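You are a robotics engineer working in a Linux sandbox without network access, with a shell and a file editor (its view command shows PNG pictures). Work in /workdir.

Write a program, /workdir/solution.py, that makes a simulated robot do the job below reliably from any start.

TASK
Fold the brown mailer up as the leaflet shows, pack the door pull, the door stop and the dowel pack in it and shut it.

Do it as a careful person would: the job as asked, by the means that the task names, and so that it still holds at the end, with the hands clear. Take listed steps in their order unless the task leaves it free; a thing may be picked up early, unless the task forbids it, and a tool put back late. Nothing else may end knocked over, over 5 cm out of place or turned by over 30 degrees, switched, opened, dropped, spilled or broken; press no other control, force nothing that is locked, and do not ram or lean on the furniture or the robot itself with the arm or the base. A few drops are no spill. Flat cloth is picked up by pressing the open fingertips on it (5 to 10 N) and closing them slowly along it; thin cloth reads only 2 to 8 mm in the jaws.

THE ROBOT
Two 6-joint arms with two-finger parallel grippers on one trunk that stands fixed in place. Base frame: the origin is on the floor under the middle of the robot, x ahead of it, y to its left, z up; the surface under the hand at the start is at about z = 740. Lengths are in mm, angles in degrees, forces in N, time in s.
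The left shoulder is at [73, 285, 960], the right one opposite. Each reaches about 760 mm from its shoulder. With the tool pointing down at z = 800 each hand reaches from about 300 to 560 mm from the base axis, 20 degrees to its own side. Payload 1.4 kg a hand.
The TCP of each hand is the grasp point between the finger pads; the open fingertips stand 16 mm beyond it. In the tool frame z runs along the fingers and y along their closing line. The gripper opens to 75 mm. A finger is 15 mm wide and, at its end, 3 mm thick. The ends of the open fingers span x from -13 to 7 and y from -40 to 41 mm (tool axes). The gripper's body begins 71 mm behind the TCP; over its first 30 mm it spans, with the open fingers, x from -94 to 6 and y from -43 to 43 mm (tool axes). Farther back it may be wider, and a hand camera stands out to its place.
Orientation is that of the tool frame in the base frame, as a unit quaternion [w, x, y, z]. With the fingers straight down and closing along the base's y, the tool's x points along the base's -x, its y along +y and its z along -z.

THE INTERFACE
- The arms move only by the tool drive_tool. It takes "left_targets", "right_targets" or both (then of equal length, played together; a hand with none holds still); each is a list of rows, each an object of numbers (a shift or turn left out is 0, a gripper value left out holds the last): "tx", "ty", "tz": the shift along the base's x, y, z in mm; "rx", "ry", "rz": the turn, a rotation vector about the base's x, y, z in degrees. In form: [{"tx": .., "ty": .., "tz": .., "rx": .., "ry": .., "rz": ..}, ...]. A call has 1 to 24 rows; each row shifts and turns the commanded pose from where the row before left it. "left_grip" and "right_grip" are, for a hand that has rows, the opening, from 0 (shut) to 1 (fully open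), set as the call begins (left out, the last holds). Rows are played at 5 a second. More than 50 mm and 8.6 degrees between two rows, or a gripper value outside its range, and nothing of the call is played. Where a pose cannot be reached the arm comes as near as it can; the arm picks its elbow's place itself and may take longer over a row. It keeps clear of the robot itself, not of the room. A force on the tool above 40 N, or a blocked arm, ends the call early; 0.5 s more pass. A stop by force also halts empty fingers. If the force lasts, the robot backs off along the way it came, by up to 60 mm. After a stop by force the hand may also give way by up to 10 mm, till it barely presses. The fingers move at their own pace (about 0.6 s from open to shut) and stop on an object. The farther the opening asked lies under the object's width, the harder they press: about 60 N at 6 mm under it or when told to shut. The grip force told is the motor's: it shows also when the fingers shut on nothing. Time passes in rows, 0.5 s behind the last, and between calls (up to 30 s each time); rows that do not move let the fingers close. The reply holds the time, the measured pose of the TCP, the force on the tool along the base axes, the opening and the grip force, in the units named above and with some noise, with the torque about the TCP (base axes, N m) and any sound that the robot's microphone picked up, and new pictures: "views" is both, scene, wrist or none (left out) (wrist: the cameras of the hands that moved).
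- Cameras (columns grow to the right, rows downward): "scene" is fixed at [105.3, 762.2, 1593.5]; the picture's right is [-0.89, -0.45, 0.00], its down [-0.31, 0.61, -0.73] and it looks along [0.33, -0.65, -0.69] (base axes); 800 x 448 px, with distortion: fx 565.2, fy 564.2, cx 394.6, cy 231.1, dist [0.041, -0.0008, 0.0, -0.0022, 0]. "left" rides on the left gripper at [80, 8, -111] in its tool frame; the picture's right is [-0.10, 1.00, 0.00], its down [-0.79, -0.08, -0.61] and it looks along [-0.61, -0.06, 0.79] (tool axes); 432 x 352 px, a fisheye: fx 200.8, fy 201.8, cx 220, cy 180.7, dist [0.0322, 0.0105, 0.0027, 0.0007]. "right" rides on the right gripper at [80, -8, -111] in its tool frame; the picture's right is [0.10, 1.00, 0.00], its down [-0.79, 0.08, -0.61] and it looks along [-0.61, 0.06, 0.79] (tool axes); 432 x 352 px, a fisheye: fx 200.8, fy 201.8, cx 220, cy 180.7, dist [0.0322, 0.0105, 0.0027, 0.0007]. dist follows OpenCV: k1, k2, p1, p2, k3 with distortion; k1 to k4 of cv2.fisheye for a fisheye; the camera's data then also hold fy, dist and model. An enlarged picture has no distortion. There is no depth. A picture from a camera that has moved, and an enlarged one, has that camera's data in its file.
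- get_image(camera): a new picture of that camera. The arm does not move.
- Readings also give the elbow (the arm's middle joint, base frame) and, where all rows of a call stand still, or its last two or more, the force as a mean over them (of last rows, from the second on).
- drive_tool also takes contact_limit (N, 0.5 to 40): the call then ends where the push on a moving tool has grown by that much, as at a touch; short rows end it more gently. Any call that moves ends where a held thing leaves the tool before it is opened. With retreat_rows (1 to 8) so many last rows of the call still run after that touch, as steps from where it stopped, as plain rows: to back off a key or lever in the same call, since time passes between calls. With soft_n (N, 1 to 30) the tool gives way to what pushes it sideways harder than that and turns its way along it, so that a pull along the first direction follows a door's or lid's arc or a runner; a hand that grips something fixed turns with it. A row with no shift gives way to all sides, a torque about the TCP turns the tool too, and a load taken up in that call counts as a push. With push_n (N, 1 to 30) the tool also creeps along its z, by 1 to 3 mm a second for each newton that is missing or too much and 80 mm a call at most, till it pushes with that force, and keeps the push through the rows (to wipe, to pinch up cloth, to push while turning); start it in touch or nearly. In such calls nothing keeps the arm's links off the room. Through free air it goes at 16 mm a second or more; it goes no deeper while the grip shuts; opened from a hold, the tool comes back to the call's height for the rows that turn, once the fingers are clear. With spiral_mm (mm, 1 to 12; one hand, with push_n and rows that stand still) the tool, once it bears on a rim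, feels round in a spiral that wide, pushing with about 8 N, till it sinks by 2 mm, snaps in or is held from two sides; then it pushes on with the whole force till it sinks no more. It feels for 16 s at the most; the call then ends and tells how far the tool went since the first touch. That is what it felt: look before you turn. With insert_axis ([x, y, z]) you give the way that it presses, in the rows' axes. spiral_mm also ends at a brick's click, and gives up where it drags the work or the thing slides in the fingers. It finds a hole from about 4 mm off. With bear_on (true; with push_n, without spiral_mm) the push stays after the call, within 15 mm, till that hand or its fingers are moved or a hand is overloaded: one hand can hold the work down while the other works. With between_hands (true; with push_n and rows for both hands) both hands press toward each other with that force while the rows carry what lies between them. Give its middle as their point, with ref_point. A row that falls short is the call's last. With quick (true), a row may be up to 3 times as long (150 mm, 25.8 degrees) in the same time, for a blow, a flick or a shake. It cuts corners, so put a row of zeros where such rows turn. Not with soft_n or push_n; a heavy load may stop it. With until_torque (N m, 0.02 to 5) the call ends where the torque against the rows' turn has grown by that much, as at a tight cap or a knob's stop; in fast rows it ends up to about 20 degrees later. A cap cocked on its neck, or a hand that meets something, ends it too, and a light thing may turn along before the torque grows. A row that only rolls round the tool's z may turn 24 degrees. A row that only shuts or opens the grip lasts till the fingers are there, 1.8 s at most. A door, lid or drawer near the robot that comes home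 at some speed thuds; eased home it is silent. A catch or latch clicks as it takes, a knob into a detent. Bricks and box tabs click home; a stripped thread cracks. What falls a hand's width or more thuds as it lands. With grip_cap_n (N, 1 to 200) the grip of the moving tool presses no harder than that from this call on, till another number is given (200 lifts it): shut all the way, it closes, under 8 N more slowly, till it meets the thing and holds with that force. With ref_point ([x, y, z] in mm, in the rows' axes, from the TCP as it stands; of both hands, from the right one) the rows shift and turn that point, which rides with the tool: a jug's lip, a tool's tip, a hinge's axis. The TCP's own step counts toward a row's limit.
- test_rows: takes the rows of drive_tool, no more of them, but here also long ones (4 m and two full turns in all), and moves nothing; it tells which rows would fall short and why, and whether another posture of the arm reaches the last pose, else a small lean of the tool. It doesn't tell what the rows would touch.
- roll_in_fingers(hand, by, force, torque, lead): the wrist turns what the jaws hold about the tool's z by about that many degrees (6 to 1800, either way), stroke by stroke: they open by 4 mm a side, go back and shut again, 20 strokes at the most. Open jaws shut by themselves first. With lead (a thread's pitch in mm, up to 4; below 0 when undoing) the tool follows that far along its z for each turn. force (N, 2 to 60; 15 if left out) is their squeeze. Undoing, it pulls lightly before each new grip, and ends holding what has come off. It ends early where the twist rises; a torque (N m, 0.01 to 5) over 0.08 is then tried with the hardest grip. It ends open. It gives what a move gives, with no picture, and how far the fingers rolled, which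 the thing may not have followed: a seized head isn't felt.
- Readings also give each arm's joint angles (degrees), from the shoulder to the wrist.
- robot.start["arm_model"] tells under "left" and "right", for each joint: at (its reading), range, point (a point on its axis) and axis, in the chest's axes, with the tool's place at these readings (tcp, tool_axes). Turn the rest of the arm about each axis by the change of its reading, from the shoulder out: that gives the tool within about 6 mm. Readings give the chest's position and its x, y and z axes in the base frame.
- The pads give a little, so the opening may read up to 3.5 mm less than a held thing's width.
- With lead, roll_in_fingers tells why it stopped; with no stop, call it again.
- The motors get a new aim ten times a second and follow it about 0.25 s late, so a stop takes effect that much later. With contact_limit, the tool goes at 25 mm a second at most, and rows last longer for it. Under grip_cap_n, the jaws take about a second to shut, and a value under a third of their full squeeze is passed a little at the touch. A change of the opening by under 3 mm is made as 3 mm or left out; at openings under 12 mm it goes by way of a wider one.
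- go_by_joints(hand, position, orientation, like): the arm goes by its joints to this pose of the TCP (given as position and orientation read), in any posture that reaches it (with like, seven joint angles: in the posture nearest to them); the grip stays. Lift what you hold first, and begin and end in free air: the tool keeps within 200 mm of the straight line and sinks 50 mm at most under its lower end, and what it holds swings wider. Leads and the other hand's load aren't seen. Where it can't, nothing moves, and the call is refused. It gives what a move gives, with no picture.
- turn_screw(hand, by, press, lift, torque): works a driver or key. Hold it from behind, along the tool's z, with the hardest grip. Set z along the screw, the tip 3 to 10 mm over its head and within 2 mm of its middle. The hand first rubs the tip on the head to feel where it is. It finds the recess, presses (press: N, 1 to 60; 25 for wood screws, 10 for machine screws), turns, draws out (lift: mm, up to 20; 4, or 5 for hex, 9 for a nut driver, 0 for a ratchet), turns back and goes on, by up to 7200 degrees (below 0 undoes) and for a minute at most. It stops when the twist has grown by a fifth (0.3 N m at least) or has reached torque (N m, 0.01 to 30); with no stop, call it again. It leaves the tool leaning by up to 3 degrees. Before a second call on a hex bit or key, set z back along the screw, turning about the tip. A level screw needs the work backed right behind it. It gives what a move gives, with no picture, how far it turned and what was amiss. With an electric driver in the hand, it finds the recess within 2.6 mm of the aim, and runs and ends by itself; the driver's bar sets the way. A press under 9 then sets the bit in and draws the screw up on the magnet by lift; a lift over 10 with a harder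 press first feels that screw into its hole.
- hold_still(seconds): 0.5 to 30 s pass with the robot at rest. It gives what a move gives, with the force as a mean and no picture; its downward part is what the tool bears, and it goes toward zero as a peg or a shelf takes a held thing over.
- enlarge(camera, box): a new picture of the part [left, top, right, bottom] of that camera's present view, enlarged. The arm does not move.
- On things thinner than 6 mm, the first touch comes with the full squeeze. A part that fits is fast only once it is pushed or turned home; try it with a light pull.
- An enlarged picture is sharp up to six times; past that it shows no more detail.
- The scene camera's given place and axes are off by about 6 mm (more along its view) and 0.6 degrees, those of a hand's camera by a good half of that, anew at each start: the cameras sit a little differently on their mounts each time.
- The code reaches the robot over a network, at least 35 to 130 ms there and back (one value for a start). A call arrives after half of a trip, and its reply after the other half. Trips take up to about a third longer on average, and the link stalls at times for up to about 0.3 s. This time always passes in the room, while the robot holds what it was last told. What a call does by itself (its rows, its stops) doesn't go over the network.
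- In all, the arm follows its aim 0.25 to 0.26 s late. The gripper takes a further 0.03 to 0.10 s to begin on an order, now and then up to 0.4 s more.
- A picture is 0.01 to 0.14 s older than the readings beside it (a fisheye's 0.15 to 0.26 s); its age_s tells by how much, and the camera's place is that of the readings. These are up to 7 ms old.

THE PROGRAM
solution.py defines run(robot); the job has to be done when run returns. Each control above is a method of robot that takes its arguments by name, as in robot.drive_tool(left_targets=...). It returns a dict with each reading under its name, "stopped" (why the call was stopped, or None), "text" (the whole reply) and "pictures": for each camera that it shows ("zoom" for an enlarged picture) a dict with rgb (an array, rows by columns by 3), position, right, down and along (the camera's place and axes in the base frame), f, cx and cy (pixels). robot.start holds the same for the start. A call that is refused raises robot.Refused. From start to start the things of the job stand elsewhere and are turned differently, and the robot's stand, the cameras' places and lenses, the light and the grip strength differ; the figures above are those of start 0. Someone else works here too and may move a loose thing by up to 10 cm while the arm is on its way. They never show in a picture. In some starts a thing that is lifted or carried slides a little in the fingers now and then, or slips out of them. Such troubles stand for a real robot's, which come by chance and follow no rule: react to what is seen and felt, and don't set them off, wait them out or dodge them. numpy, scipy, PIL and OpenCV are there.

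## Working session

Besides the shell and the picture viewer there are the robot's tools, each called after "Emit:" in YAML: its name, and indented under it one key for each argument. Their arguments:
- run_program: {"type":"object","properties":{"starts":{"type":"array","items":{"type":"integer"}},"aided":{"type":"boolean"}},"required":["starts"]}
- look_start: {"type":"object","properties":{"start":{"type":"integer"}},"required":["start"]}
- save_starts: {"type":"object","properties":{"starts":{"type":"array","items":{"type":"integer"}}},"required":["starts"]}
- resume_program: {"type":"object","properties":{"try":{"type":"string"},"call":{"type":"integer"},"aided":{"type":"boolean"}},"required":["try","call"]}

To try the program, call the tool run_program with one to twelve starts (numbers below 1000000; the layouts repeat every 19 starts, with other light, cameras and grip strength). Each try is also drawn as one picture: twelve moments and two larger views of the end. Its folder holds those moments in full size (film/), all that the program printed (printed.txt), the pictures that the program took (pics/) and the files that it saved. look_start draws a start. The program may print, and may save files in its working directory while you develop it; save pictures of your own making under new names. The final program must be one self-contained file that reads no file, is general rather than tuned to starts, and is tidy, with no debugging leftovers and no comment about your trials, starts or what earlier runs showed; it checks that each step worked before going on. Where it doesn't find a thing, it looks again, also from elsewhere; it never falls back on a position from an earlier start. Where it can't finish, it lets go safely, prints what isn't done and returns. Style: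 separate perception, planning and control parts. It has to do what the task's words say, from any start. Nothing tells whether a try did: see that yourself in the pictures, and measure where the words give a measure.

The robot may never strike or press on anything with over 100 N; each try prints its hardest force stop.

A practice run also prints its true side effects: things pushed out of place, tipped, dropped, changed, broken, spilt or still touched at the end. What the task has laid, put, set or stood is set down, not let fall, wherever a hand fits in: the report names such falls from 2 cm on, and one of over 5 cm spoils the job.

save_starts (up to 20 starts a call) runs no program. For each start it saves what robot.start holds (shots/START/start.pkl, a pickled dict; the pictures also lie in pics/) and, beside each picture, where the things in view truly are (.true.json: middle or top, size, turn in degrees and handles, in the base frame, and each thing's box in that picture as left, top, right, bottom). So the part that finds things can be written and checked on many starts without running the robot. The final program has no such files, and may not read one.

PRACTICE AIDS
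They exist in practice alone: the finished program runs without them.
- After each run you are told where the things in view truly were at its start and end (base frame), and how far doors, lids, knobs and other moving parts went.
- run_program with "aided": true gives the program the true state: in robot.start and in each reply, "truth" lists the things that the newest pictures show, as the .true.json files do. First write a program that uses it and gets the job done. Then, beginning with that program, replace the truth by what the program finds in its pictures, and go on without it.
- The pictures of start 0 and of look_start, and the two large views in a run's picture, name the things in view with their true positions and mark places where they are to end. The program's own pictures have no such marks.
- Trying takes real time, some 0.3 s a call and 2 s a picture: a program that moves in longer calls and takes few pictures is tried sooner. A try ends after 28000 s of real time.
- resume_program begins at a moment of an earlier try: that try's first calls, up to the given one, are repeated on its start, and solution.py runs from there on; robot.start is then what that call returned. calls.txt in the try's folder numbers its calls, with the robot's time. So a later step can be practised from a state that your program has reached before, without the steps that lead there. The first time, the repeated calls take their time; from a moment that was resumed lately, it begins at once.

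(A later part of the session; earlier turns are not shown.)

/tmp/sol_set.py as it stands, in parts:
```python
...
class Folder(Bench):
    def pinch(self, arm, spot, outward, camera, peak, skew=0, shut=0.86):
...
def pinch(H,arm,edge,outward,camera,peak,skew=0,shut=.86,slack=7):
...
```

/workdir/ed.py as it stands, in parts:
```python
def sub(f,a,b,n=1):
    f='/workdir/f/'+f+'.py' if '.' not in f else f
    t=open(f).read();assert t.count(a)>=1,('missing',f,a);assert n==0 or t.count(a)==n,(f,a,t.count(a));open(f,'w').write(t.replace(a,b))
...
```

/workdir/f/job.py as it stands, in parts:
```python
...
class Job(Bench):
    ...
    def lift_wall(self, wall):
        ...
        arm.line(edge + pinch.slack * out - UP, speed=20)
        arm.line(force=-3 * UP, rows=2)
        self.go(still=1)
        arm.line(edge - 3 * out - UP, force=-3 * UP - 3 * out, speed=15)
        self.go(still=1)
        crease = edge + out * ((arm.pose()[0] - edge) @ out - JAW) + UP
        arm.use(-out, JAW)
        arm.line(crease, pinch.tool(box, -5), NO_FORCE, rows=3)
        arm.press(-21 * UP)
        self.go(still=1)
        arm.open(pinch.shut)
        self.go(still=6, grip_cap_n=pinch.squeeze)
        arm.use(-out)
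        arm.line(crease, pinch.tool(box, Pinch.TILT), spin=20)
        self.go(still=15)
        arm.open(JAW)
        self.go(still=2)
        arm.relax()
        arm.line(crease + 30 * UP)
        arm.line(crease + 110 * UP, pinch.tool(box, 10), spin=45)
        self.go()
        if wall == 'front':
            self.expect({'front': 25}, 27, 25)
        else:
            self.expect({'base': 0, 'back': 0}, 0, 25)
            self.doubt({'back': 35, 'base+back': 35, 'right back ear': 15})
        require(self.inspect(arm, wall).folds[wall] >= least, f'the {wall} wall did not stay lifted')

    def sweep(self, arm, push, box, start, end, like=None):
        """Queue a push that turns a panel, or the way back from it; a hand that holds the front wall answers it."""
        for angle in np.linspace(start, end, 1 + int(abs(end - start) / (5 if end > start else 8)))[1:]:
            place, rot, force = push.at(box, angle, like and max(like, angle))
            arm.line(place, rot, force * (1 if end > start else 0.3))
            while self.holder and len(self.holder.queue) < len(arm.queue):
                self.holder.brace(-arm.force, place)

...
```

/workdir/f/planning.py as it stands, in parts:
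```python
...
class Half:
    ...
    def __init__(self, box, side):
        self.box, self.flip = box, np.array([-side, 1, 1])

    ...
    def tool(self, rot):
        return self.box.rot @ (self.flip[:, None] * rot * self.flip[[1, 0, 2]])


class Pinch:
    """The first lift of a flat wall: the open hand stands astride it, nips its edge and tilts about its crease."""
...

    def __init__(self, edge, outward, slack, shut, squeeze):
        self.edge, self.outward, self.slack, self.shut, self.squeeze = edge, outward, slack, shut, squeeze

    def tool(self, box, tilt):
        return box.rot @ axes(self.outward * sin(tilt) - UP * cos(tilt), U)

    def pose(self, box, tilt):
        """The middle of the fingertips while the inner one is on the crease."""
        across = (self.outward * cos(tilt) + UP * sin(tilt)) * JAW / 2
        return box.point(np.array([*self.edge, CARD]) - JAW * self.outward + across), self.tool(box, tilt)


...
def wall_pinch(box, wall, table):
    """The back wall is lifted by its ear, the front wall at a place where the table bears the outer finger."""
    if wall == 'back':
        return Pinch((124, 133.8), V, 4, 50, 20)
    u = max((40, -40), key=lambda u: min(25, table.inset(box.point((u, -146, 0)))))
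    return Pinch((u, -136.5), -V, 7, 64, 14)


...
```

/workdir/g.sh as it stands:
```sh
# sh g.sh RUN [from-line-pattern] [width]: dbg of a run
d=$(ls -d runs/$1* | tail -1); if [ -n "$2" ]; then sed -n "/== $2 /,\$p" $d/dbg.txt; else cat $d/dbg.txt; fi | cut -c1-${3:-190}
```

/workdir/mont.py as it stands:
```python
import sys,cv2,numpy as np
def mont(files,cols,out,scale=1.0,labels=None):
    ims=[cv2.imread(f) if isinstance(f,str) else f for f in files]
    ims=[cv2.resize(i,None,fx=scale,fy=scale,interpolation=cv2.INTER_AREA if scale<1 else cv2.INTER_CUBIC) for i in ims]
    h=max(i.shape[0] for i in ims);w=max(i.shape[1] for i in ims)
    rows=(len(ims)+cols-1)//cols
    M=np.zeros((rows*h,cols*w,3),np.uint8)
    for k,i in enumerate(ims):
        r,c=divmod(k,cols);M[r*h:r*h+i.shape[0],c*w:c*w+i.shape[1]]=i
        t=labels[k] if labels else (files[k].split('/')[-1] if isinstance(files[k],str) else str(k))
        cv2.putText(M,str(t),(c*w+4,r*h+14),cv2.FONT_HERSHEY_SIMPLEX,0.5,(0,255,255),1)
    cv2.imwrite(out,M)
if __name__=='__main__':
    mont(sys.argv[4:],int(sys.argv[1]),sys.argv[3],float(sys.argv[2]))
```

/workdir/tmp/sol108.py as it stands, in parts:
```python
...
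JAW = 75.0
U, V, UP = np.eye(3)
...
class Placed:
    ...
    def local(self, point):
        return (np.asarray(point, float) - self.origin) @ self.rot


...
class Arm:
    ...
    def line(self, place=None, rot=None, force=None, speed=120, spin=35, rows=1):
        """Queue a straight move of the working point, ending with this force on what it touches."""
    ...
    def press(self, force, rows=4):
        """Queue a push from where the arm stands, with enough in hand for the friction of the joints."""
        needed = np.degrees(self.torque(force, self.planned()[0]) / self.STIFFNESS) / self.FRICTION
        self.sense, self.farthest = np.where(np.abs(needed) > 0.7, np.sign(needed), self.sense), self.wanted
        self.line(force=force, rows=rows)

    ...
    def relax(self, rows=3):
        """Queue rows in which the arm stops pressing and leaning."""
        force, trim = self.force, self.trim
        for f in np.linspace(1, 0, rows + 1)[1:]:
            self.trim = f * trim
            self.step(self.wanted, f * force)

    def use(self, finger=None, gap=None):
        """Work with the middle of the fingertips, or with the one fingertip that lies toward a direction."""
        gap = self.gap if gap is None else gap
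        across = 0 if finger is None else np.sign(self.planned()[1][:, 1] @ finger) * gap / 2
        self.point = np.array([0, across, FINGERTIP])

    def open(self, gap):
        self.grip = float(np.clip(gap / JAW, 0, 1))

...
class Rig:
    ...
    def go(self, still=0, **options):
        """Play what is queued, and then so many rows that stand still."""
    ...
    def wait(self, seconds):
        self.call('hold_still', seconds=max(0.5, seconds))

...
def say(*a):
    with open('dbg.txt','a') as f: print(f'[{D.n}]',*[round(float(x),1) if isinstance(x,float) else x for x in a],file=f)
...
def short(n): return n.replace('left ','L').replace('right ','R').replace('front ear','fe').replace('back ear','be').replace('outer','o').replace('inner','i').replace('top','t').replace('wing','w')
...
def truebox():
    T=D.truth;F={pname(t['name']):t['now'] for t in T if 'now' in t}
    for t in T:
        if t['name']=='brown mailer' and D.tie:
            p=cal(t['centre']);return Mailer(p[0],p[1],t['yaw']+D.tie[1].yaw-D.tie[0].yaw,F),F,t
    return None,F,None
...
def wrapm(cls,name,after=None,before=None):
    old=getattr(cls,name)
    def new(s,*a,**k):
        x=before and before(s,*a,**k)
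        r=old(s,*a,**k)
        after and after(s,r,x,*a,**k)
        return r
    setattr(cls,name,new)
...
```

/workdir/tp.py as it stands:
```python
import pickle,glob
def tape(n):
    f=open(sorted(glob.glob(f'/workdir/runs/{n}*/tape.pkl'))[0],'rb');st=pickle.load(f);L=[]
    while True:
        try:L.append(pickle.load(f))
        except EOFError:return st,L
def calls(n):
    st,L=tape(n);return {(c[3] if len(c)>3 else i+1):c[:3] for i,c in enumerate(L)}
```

Emit:
resume_program:
  try: "108_start51"
  call: 122
  aided: true

```text
start 51: the program ran to its end; ended at 371 s after 64 calls; force stops 0; side effects: none; picture: runs/109_start51/film.png
truly, at the start (base frame, mm): brown mailer middle [391.0, -43.0, 741.0], turned -131.0 degrees; door pull middle [493.0, 400.0, 748.0], turned -93.0 degrees; brown mailer inside top [394.0, -46.0, 743.0], turned -131.0 degrees; door stop middle [296.0, -409.0, 748.0], turned -58.0 degrees; dowel pack middle [652.0, -384.0, 748.0], turned -60.0 degrees; brown mailer front wall middle [315.0, 23.0, 741.0], turned to 0.0 degrees (shut 90.0, open 0.0); brown mailer left front ear middle [405.0, 123.0, 741.0], turned to -0.0 degrees (shut 90.0, open 0.0); brown mailer right wall top middle [268.0, -182.0, 741.0], turned to 0.0 degrees (shut 90.0, open 0.0); brown mailer right outer wall middle [295.0, -152.0, 741.0], turned to 0.0 degrees (shut 90.0, open 0.0); brown mailer right inner wall middle [242.0, -211.0, 741.0], turned to 0.0 degrees (shut 90.0, open 0.0); brown mailer right back ear middle [377.0, -209.0, 741.0], turned to 0.0 degrees (shut 90.0, open 0.0); brown mailer left outer wall middle [486.0, 66.0, 741.0], turned to 0.0 degrees (shut 90.0, open 0.0); brown mailer right front ear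 middle [228.0, -78.0, 741.0], turned to -0.0 degrees (shut 90.0, open 0.0); brown mailer left wall top middle [513.0, 96.0, 741.0], turned to 0.0 degrees (shut 90.0, open 0.0); brown mailer left inner wall middle [539.0, 125.0, 741.0], turned to 0.0 degrees (shut 90.0, open 0.0); brown mailer back wall middle [466.0, -109.0, 741.0], turned to -0.0 degrees (shut 90.0, open 0.0)
truly, at the end (base frame, mm): brown mailer middle [409.0, -39.0, 771.0], turned -132.0 degrees; door pull middle [448.0, 483.0, 748.0], turned -125.0 degrees; brown mailer inside top [412.0, -42.0, 770.0], turned -132.0 degrees; door stop middle [296.0, -409.0, 748.0], turned -58.0 degrees; dowel pack middle [652.0, -384.0, 748.0], turned -60.0 degrees; brown mailer front wall middle [355.0, 9.0, 832.0], turned to 37.6 degrees (shut 90.0, open 0.0); brown mailer right front ear middle [266.0, -91.0, 831.0], turned to -0.0 degrees (shut 90.0, open 0.0); brown mailer right outer wall middle [312.0, -147.0, 771.0], turned to 0.1 degrees (shut 90.0, open 0.0); brown mailer back wall middle [479.0, -102.0, 742.0], turned to 26.4 degrees (shut 90.0, open 0.0); brown mailer right wall top middle [286.0, -177.0, 771.0], turned to 0.6 degrees (shut 90.0, open 0.0); brown mailer right back ear middle [388.0, -201.0, 742.0], turned to 0.6 degrees (shut 90.0, open 0.0); brown mailer left front ear middle [444.0, 109.0, 831.0], turned to -0.0 degrees (shut 90.0, open 0.0); brown mailer right inner wall middle [260.0, -206.0, 772.0], turned to 0.7 degrees (shut 90.0, open 0.0); brown mailer lid middle [552.0, -168.0, 742.0], turned to 0.3 degrees (shut 90.0, open 0.0); brown mailer left outer wall middle [506.0, 69.0, 771.0], turned to 0.3 degrees (shut 90.0, open 0.0); brown mailer right lid wing middle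 [469.0, -261.0, 742.0], turned to 0.1 degrees (shut 90.0, open 0.0)
truly, parts that move: brown mailer front wall turns from 90 (shut) to 0 (open) degrees: 0 at the start, 0 to 72.1 on the way, 37.6 at the end; brown mailer left front ear turns from 90 (shut) to 0 (open) degrees: -0 at the start, -0 to -0 on the way, -0 at the end; brown mailer right wall top turns from 90 (shut) to 0 (open) degrees: 0 at the start, 0 to 0.6 on the way, 0.6 at the end; brown mailer right outer wall turns from 90 (shut) to 0 (open) degrees: 0 at the start, 0 to 0.4 on the way, 0.1 at the end; brown mailer right inner wall turns from 90 (shut) to 0 (open) degrees: 0 at the start, 0 to 0.7 on the way, 0.7 at the end; brown mailer right back ear turns from 90 (shut) to 0 (open) degrees: 0 at the start, 0 to 5.7 on the way, 0.6 at the end; brown mailer left outer wall turns from 90 (shut) to 0 (open) degrees: 0 at the start, 0 to 0.3 on the way, 0.3 at the end; brown mailer right front ear turns from 90 (shut) to 0 (open) degrees: -0 at the start, -0 to -0 on the way, -0 at the end
```

```bash
cd /workdir; sh g.sh 109_start51 7 170 | grep -v "true d\| [lr] tip"
```

```text
[123] == 7 lift the back wall  t=276 cpu=0
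[123] VAR {'u': 124, 'to': 124, 'pre': 75, 'P': 21, 'N': 20, 'look': 1}
[125] see front/160 back/464 q 0.98 399 -50 -131 d [-1.4  0. ] 0.5 front=38(38)
[132] edge o [123.9 131.7  -2.5] i [124.   57.7   9. ] gap 74.9 False 
[134] press o [124.2 135.5  -4.3] i [126.   61.   -1.4] gap 74.6 False 
[136] squeeze o [124.2 134.3  -4.1] i [125.9  62.7  -1.6] gap 71.7 True 
[138] tilt2 o [123.7 132.1   2.9] i [125.4  60.8  -1.1] gap 71.4 True back=5 Rbe=4
[140] tilt7 o [123.3 129.7   9. ] i [124.2  64.5  -0.7] gap 65.9 True back=9 Rbe=5
[142] tilt12 o [123.5 128.2  13.7] i [124.3  64.2  -0.9] gap 65.6 True back=13 Rbe=5
[144] tilt18 o [123.6 126.   19.9] i [124.3  63.6  -0.4] gap 65.6 True back=19 Rbe=5
[145] STOP stopped in row 2 (right hand): the held thing left the tool; the commanded pose is now the measured one []
[145] SETBACK a move was cut short ['lift_wall:3167', 'go:1280', 'play:1297']
[146]  TRUE 398 -51 -131.5 tilt 3 back=3 front=38
[152] VAR {'u': 128, 'to': 115, 'pre': 75, 'P': 21, 'N': 20, 'look': 1}
[154] see front/29 Rfe/19 Lfe/2 back/150 base+back/150 q 0.98 403 -51 -131 d [-3.6  2.9] 0.5 front=35(38) back=4(3)
[156] see front/135 Rfe/35 Lfe/2 back/431 base+back/347 q 0.99 400 -51 -131 d [-1.6  0.8] 0.5 front=36(38)
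[163] edge o [123.7 130.   -2.2] i [124.3  56.3  11.3] gap 74.9 False back=3
[165] press o [124.  134.6  -4.4] i [126.3  60.1  -1.6] gap 74.6 False back=3
[167] squeeze o [123.9 133.9  -4.3] i [126.3  61.4  -1.6] gap 72.6 True back=3
[169] tilt2 o [123.1 131.7   2.8] i [125.7  59.6  -0.9] gap 72.3 True back=8
[171] tilt7 o [123.1 130.3   9.4] i [125.2  63.5  -0.5] gap 67.5 True back=14 Rbe=3
[173] tilt12 o [122.9 128.7  14.7] i [124.8  64.6  -0.5] gap 65.9 True back=18 Rbe=2
[175] tilt18 o [123.  126.9  20.2] i [124.9  64.3  -0.5] gap 65.9 True back=23 Rbe=2
[177] tilt25 o [123.  123.3  27.6] i [124.9  63.5   0. ] gap 65.9 True back=30 Rbe=2
[179] tilt35 o [123.1 116.8  38.2] i [125.   63.    0.2] gap 65.9 True back=40 Rbe=1
[181] tilt60 o [123.   96.1  57.1] i [124.7  62.6   0.1] gap 66.2 True back=64
[186] see back/133 base+back/40 q 0.98 405 -35 -132 d [-2.3 -4.9] 0.5 base=27 front=36(38) back=27(26)
[186] cut short
```

```bash
cd /workdir; python3 - <<'E'
from tp import calls
from mont import mont
L=calls('109_start51');ims=[];lab=[]
for n in (132,136,138,140,144,163,167,171,175):
    for k,p in L[n][2]['pictures'].items():ims.append(p['rgb'][...,::-1].copy());lab.append(f'{n} {k}');print(p['rgb'].shape)
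mont(ims,3,'tmp/m.png',0.8,lab)
E
```

```text
(432, 432, 3)
(432, 432, 3)
(432, 432, 3)
(432, 432, 3)
(432, 432, 3)
(432, 432, 3)
(432, 432, 3)
(432, 432, 3)
(432, 432, 3)
```

View /workdir/tmp/m.png

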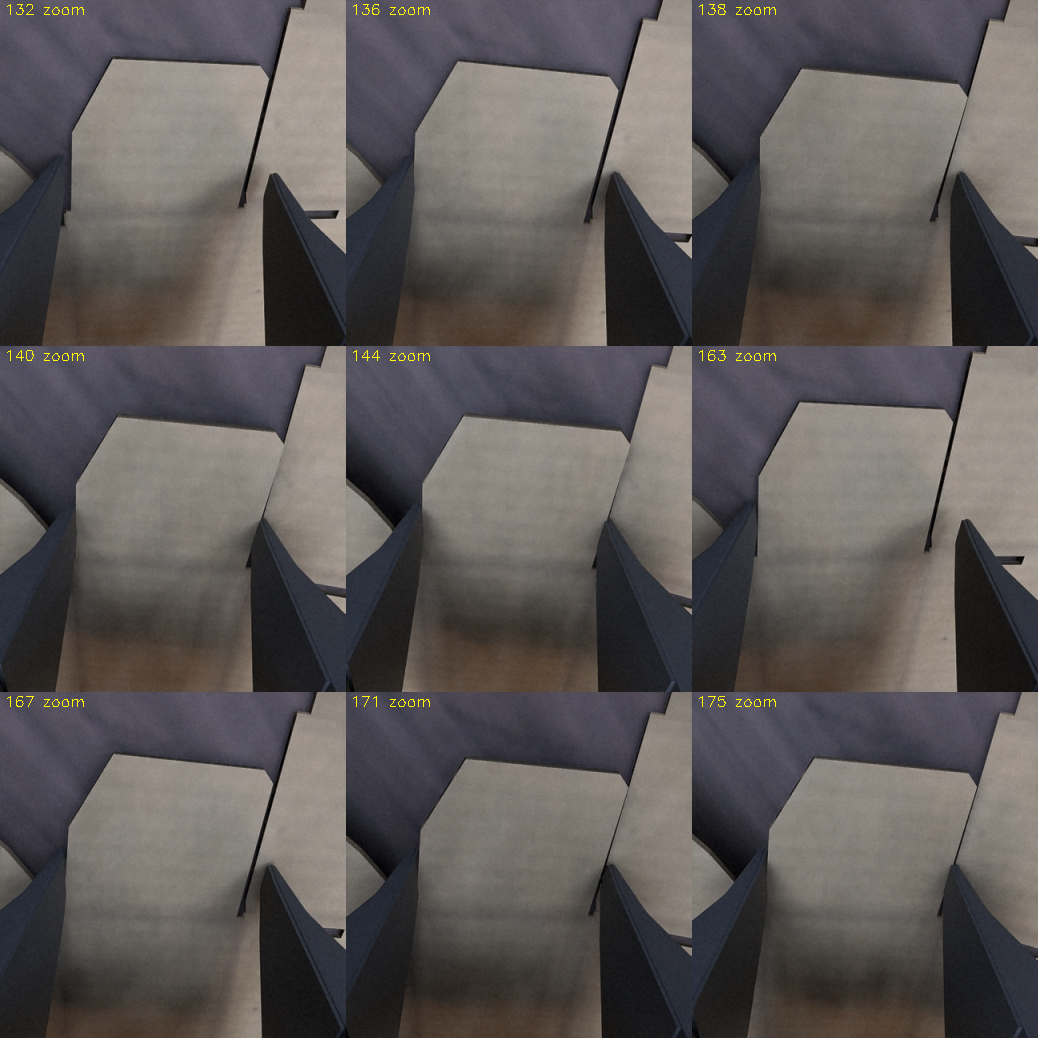

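```bash
cd /workdir; cp -r f f_108; python3 - <<'E'
from ed import *
sub('f/job.py','''        arm.press(-21 * UP)
        self.go(still=1)
        arm.open(pinch.shut)
        self.go(still=6, grip_cap_n=pinch.squeeze)
        arm.use(-out)
        arm.line(crease, pinch.tool(box, Pinch.TILT), spin=20)
        self.go(still=15)
        arm.open(JAW)
        self.go(still=2)
        arm.relax()
''','''        arm.press(-21 * UP)
        self.pry(arm, pinch, crease, 16, 10, pinch.eased)
        arm.line(crease, pinch.tool(box, -5), spin=20)
        self.pry(arm, pinch, crease, Pinch.TILT, 3, JAW)
        arm.relax()
''')
sub('f/job.py','''    def sweep(self, arm, push''','''    def pry(self, arm, pinch, crease, tilt, seconds, gap):
        """Nip a wall's edge and hold it up till the crease sets; the set from a small tilt lets the next nip go deeper."""
        self.go(still=1)
        arm.open(pinch.shut)
        self.go(still=6, grip_cap_n=pinch.squeeze)
        arm.use(self.box.rot @ -pinch.outward)
        arm.line(crease, pinch.tool(self.box, tilt), spin=20)
        self.go()
        self.wait(seconds)
        arm.open(gap)
        self.go(still=2)

    def sweep(self, arm, push''')
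sub('f/planning.py','''    def __init__(self, edge, outward, slack, shut, squeeze):
        self.edge, self.outward, self.slack, self.shut, self.squeeze = edge, outward, slack, shut, squeeze
''','''    def __init__(self, edge, outward, slack, shut, eased, squeeze):
        self.edge, self.outward, self.slack = edge, outward, slack
        self.shut, self.eased, self.squeeze = shut, eased, squeeze
''')
sub('f/planning.py','V, 4, 50, 20)','V, 4, 50, 71, 20)')
sub('f/planning.py','-V, 7, 64, 14)','-V, 7, 64, JAW, 14)')
E
grep -n "def glance" -A14 f/bench.py
cat > x5.py <<'E'
def _lg(s,*a,**k):
    f=_sys._getframe(2)
    if f.f_code.co_name=='pry':
        arm=s.right;s.robot.get_image(camera='right')
        b,F,t=truebox();b=b or s.box
        pt=arm.point;arm.use();p,R=arm.pose();arm.point=pt;g=arm.gap/2*R[:,1]*np.sign(R[:,1]@(b.rot[:,1]+UP))
        say('o',b.local(p+g),'i',b.local(p-g),'gap',arm.gap,arm.gripping,' '.join(f'{short(k)}={v:.0f}' for k,v in sorted(F.items()) if abs(v)>1 and k!='front'))
wrapm(Rig,'go',after=_lg)
MAXSET=1
E
python3 mk.py 108_start51:7 until=7 x5.py
```

```text
174:    def glance(self, arm, tolerance=25):
175-        """Play what is queued and check, from where the hand then is, that the mailer is still in its place."""
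176-        before = self.box
177-        self.go(still=3)
178-        require(self.absorb(self.shoot(arm)) and self.box.apart(before) < tolerance, 'the mailer is not where it was')
179-        return self.box
180-
181-    def press_on(self, arm, place, force):
182-        """Queue a gentle landing on a place below, and a push on it."""
183-        arm.line(place + 12 * UP, speed=70)
184-        arm.line(place, speed=20)
185-        arm.line(force=-force * UP, rows=4)
186-
187-    def approach(self, arm, place, rot, gap, distance=55):
188-        """Queue the way to a spot so far behind a pose, along the fingers, or less far if that is out of reach."""
resume 108_start51 call 122
```

Emit:
resume_program:
  try: "108_start51"
  call: 122
  aided: true

```text
start 51: the program ran to its end; ended at 334 s after 30 calls; force stops 0; side effects: none; picture: runs/110_start51/film.png
truly, at the start (base frame, mm): brown mailer middle [391.0, -43.0, 741.0], turned -131.0 degrees; door pull middle [493.0, 400.0, 748.0], turned -93.0 degrees; brown mailer inside top [394.0, -46.0, 743.0], turned -131.0 degrees; door stop middle [296.0, -409.0, 748.0], turned -58.0 degrees; dowel pack middle [652.0, -384.0, 748.0], turned -60.0 degrees; brown mailer front wall middle [315.0, 23.0, 741.0], turned to 0.0 degrees (shut 90.0, open 0.0); brown mailer left front ear middle [405.0, 123.0, 741.0], turned to -0.0 degrees (shut 90.0, open 0.0); brown mailer right wall top middle [268.0, -182.0, 741.0], turned to 0.0 degrees (shut 90.0, open 0.0); brown mailer right outer wall middle [295.0, -152.0, 741.0], turned to 0.0 degrees (shut 90.0, open 0.0); brown mailer right inner wall middle [242.0, -211.0, 741.0], turned to 0.0 degrees (shut 90.0, open 0.0); brown mailer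 right back ear middle [377.0, -209.0, 741.0], turned to 0.0 degrees (shut 90.0, open 0.0); brown mailer left outer wall middle [486.0, 66.0, 741.0], turned to 0.0 degrees (shut 90.0, open 0.0); brown mailer right front ear middle [228.0, -78.0, 741.0], turned to -0.0 degrees (shut 90.0, open 0.0); brown mailer left wall top middle [513.0, 96.0, 741.0], turned to 0.0 degrees (shut 90.0, open 0.0); brown mailer left inner wall middle [539.0, 125.0, 741.0], turned to 0.0 degrees (shut 90.0, open 0.0); brown mailer back wall middle [466.0, -109.0, 741.0], turned to -0.0 degrees (shut 90.0, open 0.0)
truly, at the end (base frame, mm): brown mailer middle [397.0, -45.0, 742.0], turned -131.0 degrees; door pull middle [448.0, 483.0, 748.0], turned -125.0 degrees; brown mailer inside top [400.0, -48.0, 744.0], turned -131.0 degrees; dowel pack middle [652.0, -384.0, 748.0], turned -60.0 degrees; brown mailer back wall middle [471.0, -110.0, 755.0], turned to 21.6 degrees (shut 90.0, open 0.0); brown mailer lid middle [541.0, -170.0, 789.0], turned to -0.8 degrees (shut 90.0, open 0.0); brown mailer right back ear middle [382.0, -209.0, 754.0], turned to 0.3 degrees (shut 90.0, open 0.0); brown mailer front wall middle [327.0, 16.0, 765.0], turned to 37.7 degrees (shut 90.0, open 0.0); brown mailer right lid wing middle [459.0, -264.0, 790.0], turned to -0.0 degrees (shut 90.0, open 0.0); brown mailer right outer wall middle [302.0, -154.0, 742.0], turned to -0.0 degrees (shut 90.0, open 0.0); brown mailer right front ear middle [240.0, -86.0, 764.0], turned to 0.0 degrees (shut 90.0, open 0.0); brown mailer right wall top middle [276.0, -184.0, 742.0], turned to 0.9 degrees (shut 90.0, open 0.0); brown mailer left back ear middle [558.0, -8.0, 754.0], turned to -0.0 degrees (shut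 90.0, open 0.0); brown mailer tuck flap middle [608.0, -229.0, 823.0], turned to 0.4 degrees (shut 90.0, open 0.0); brown mailer left lid wing middle [623.0, -77.0, 790.0], turned to -0.0 degrees (shut 90.0, open 0.0); brown mailer right inner wall middle [250.0, -214.0, 743.0], turned to 0.0 degrees (shut 90.0, open 0.0)
truly, parts that move: brown mailer front wall turns from 90 (shut) to 0 (open) degrees: 0 at the start, 0 to 38.1 on the way, 37.7 at the end; brown mailer left front ear turns from 90 (shut) to 0 (open) degrees: -0 at the start, -0 to -0 on the way, -0 at the end; brown mailer right wall top turns from 90 (shut) to 0 (open) degrees: 0 at the start, 0 to 1 on the way, 0.9 at the end; brown mailer right outer wall turns from 90 (shut) to 0 (open) degrees: 0 at the start, 0 to 0 on the way, -0 at the end; brown mailer right inner wall turns from 90 (shut) to 0 (open) degrees: 0 at the start, 0 to 0 on the way, 0 at the end; brown mailer right back ear turns from 90 (shut) to 0 (open) degrees: 0 at the start, 0 to 1.3 on the way, 0.3 at the end; brown mailer left outer wall turns from 90 (shut) to 0 (open) degrees: 0 at the start, 0 to 0.2 on the way, 0.2 at the end; brown mailer right front ear turns from 90 (shut) to 0 (open) degrees: -0 at the start, -0 to -0 on the way, 0 at the end
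```

```bash
cd /workdir; sh g.sh 110_start51 7 170 | grep -v "true d\| [lr] tip"
```

```text
[123] == 7 lift the back wall  t=276 cpu=0
[125] see front/160 back/459 q 0.99 399 -50 -131 d [-1.5  0.2] 0.5 front=38(38)
[133] o [122.7 135.3  -4.3] i [125.9  61.2  -1.3] gap 74.2 False 
[135] o [122.4 134.7  -4.4] i [125.7  63.9  -1.7] gap 71.0 True 
[137] o [123.3 123.8  16.4] i [125.   64.3  -0.5] gap 61.8 False 
[140] o [122.7 131.8  21.6] i [123.9  64.3  -0.5] gap 71.0 False 
[142] o [122.  137.5  -4.5] i [123.9  66.2  -1.7] gap 71.4 False 
[144] o [123.5 132.1  -4.5] i [124.   66.5  -2. ] gap 65.6 True 
[146] o [123.6  96.2  56.7] i [123.7  63.6  -0.3] gap 65.6 True back=62 Rbe=1
[149] o [124.3  97.1  64.9] i [124.1  62.8   0.5] gap 73.0 False back=22
[152] see back/162 base+back/28 q 0.97 399 -46 -131 d [-2.3  2.7] 0.4 front=36(38) back=22(22) Rbe=16(0)
[152] cut short
```

```bash
cd /workdir; python3 - <<'E'
from ed import *
sub('f/job.py','''        arm.line(crease, pinch.tool(self.box, tilt), spin=20)
        self.go()
        self.wait(seconds)''','''        arm.line(crease, pinch.tool(self.box, tilt), spin=tilt / 3)
        self.go()
        self.wait(seconds)''')
sub('f/job.py','crease, 16, 10, pinch.eased','crease, 16, 7, pinch.eased')
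sub('f/job.py','''        """Nip a wall's edge and hold it up till the crease sets; the set from a small tilt lets the next nip go deeper."""''','''        """Nip a wall's edge and hold it up till the crease sets; after a small tilt the next nip sits deeper."""''')
E
sh g.sh 108_start44 "" 200 | grep -v "true d\| [lr] tip" | grep "==\|SETB\|spots\|TRUE" | head -24; sh g.sh 108_start44 8 150 | head -12;  sed -n '/def slide_blank/,/def lift_wall/p' f/job.py; sed -n '/^def blank_moments\|^def wall_moments/,/^def wing_moments/p' f/planning.py; sed -n '/^class Layout/,/^def /p' f/planning.py
```

```text
[0] == 0 find the mailer  t=0 cpu=0
[48] == 1 look over the table  t=98 cpu=4
[70] spots walls(385,-40,-130) handover(522,15,-86) tuck(577,-186,-64) Lbe(425,0,-74) Lside(440,-20,-92) Rbe(425,0,-106) Rside(440,20,-88) table [ 176.4 -606.6] [885.5 690.1] {'door pull': (487, 401),
[70] == 2 move the door pull out of the way  t=149 cpu=7
[84] == 3 move the door stop out of the way  t=181 cpu=9
[99] == 4 move the dowel pack out of the way  t=213 cpu=11
[123]  TRUE 390 -30 -47.3 tilt 0 
[123] == 5 slide the mailer into reach  t=265 cpu=14
[148] == 6 lift the front wall  t=309 cpu=15
[162] == 7 lift the back wall  t=342 cpu=16
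[175] == 8 fold the back wall up  t=375 cpu=18
[196] == 9 fold the front wall up  t=437 cpu=26
[196] SETBACK the left arm cannot reach there ['fold_front_wall:2592', 'travel:1321']
[197]  TRUE 372 -34 -124.3 tilt 0 back=87 front=29 Lbe=-16 Rbe=-16
[203] SETBACK the left arm cannot reach there ['fold_front_wall:2592', 'travel:1321']
[204]  TRUE 372 -34 -124.3 tilt 0 back=87 front=29 Lbe=-16 Rbe=-16
[210] SETBACK the left arm cannot reach there ['fold_front_wall:2592', 'travel:1321']
[211]  TRUE 372 -34 -124.3 tilt 0 back=87 front=29 Lbe=-16 Rbe=-16
[217] SETBACK the left arm cannot reach there ['fold_front_wall:2592', 'travel:1321']
[218]  TRUE 372 -34 -124.3 tilt 0 back=87 front=29 Lbe=-16 Rbe=-16
[224] SETBACK the left arm cannot reach there ['fold_front_wall:2592', 'travel:1321']
[225]  TRUE 372 -34 -124.3 tilt 0 back=87 front=29 Lbe=-16 Rbe=-16
[231] SETBACK the left arm cannot reach there ['fold_front_wall:2592', 'travel:1321']
[232]  TRUE 372 -34 -124.3 tilt 0 back=87 front=29 Lbe=-16 Rbe=-16
[175] == 8 fold the back wall up  t=375 cpu=18
[178] see back/418 base+back/279 q 0.95 373 -32 -125 d [-0.5  1.1] -0.3 front=27(32) back=23(21) Rfe=9(0)
[181] see back/638 q 0.91 373 -33 -125 d [-0.5  1.5] -0.4 front=25(29) back=21(21) Rfe=19(0)
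[196] see back/234 Lbe/2 Rbe/22 q 0.99 375 -31 -125 d [-3.7  1.5] -0.3 front=27(29) back=88(87) Rfe=19(0) Rbe=-16(-16) Lbe=2(-16)
[196] == 9 fold the front wall up  t=437 cpu=26
[196] SETBACK the left arm cannot reach there ['fold_front_wall:2592', 'travel:1321']
[196]  l tip [-343.  -388.1  223.1] err [-0.7 -1.   3.1] [-0.2  0.6  0.1] gap 0.0
[196]  r tip [ 37.3  22.4 219.2] err [-0.2  1.5 -3. ] [ 0.2 -0.4 -0.1] gap 0.0
[197]  TRUE 372 -34 -124.3 tilt 0 back=87 front=29 Lbe=-16 Rbe=-16
[197]    true door pull [389.3 455.1 748. ] yaw -153.0 tilt 0
[197]    true door stop [ 343.  -431.1  748. ] yaw -83.0 tilt 0
[197]    true dowel pack [ 491.4 -458.3  748. ] yaw -168.0 tilt 0
    def slide_blank(self, tolerance=24):
        """Slide the blank to its spot, stroke by stroke, between two fingertips that stand on the table."""
        goal = self.layout.spots['walls']
        for _ in range(8):
            self.rest(self.left)
            box = self.inspect(self.right)
            if box.apart(goal) < tolerance or box.folds['back'] > 45:
                return
            stroke = plan_stroke(slide_path(box, goal, self.arms, self.table), self.arms, self.table)
            if not stroke:
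                break
            self.stroke(*stroke)
        require(self.inspect(self.right).apart(goal) < 110, 'the mailer cannot be slid to where it is to be folded')

    def stroke(self, nooks, path):
        def spots(box, off):
            return zip(self.arms, box.point(NOOKS[nooks] + off * NOOK_MOUTHS[nooks]), box.point(NOOKS[nooks[::-1]]))

        for arm, place, _ in list(spots(self.box, 18))[::-1]:
            arm.open(0)
            self.travel(arm, place + 70 * UP, pressing(arm, place))
            self.go(grip_cap_n=FIRM)
        box = self.glance(self.right)
        for arm, place, _ in spots(box, 18):
            self.press_on(arm, place, 3)
        self.go()
        for arm, place, facing in spots(box, 0):
            arm.line(place, force=3.5 * unit(facing - place) - 3 * UP, speed=25)
        self.go()
        pulls, rests = dict.fromkeys(self.arms, 2), {arm: arm.planned()[0] - arm.pose()[0] for arm in self.arms}
        for i, (before, after) in enumerate(zip(path, path[1:])):
            ways = {}
            for (arm, place, facing), (_, last, _) in zip(spots(after, 0), spots(before, 0)):
                ways[arm] = unit(place - last)
                pull = pulls[arm] + 2 * max(0, ways[arm] @ arm.planned()[1][:, 2])
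                arm.row(place, pressing(arm, place), pull * ways[arm] + 2 * unit(facing - place) - 3 * UP)
            self.box = after
            self.expect(shift=30)
            if i % 3 == 2:
                self.go()
                for arm, way in ways.items():
                    lag = (arm.planned()[0] - arm.pose()[0] - rests[arm]) @ way
                    pulls[arm] = np.clip(pulls[arm] + np.clip(0.1 * lag, -3, 2.5), 0, 12)
        self.go(still=2)
        for arm, place, _ in spots(self.box, 5):
            arm.line(place, force=NO_FORCE, rows=3)
            arm.shift(90 * UP)
        self.go()

    def lift_wall(self, wall):
def wall_moments(box, left, right, table):
    """Some telling moments of the work at one spot: the mailer, and (arm, place, tool axes, gap) for each hand."""
    for wall, tilt in product(('front', 'back'), (-5, Pinch.TILT)):
        yield box, [(right, *wall_pinch(box, wall, table).pose(box, tilt), JAW)]
    for angle in (17, 45, 85, 110):
        hands = [(right, *BACK_PUSH.at(box, angle)[:2], 0), (left, *base_hold(box, 'back'), 0)]
        yield box.folded({'back': angle}), hands
    box = box.folded(WALLS_UP)
    for angle in (22, 70, 149):
        yield box, [(left, *FRONT_PUSH.at(box, angle)[:2], 0), (right, *base_hold(box, 'front'), 0)]
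    yield box, [(left, *wall_grip(box, left), 40)]


def ear_moments(box, arm, holder, wall):
    box = box.folded(WALLS_UP)
    for angle in (-35, 20, 80, 142):
        yield box, [(arm, *ear_push(arm, wall).at(box, angle)[:2], 0), (holder, *wall_grip(box, holder), 3)]


def side_moments(box, arm, holder):
    yield from ear_moments(box, arm, holder, 'front')
    box = box.folded(WALLS_UP)
    half = Half(box, arm.side)
    for u, z, dip, gap in ((290, 8, 30, 0), (238, 7, 30, 0), (135, 85, 30, 44), (76, 30, 102, 44)):
        yield box, [(arm, half.at(u, ROLL_V, z), roll_tool(half, dip), gap), (holder, *wall_grip(box, holder), 3)]


def wing_moments(box, left, right):
class Layout:
    """The spots on the table at which each part of the work is done, and the ground that the work needs."""

    def __init__(self, table, left, right):
        stages = {'walls': ((400, -40, -130), partial(wall_moments, left=left, right=right, table=table)),
                  'handover': ((522, 15, -86), partial(handover_moments, left=left, right=right)),
                  'tuck': ((577, -186, -64), partial(tuck_moments, left=left, right=right))}
        for arm, holder in ((left, right), (right, left)):
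            stages[f'{arm.name} back ear'] = ((425, 0, -90 + 16 * arm.side),
                                              partial(ear_moments, arm=arm, holder=holder, wall='back'))
            stages[f'{arm.name} side'] = ((440, -20 * arm.side, -90 - 2 * arm.side),
                                          partial(side_moments, arm=arm, holder=holder))
        stages['right side'] = (stages['right side'][0], lambda box: [*side_moments(box, right, left),
                                                                      *wing_moments(box, left, right)])
        self.spots = {name: choose_spot(moments, nominal, table) for name, (nominal, moments) in stages.items()}
        self.ground = np.vstack([points for name, (_, moments) in stages.items()
                                 for points in ground_covered(moments(self.spots[name]))])


NOOKS = np.array([(s * u, v, 0) for s in (1, -1) for u, v in ((170, -70), (170, 70), (122, 141), (99, 260))])
NOOK_PANELS = [list(PANELS).index(name) for name in ('front', 'back', 'lid', 'lid') * 2]
NOOK_MOUTHS = np.array([slope(90 + s * (a - 90), 0) for s in (1, -1) for a in (-45, 45, 14, 48)])
NOOK_PAIRS = np.array([(i, j) for i, j in permutations(range(len(NOOKS)), 2)
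                       if min(NOOK_MOUTHS[[i, j]] @ unit(NOOKS[i] - NOOKS[j]) * [1, -1]) > cos(40)])
BLANK_MIDDLE = np.array([0, 48, 0])


def nook_margins(box, tracks, arms, table):
```

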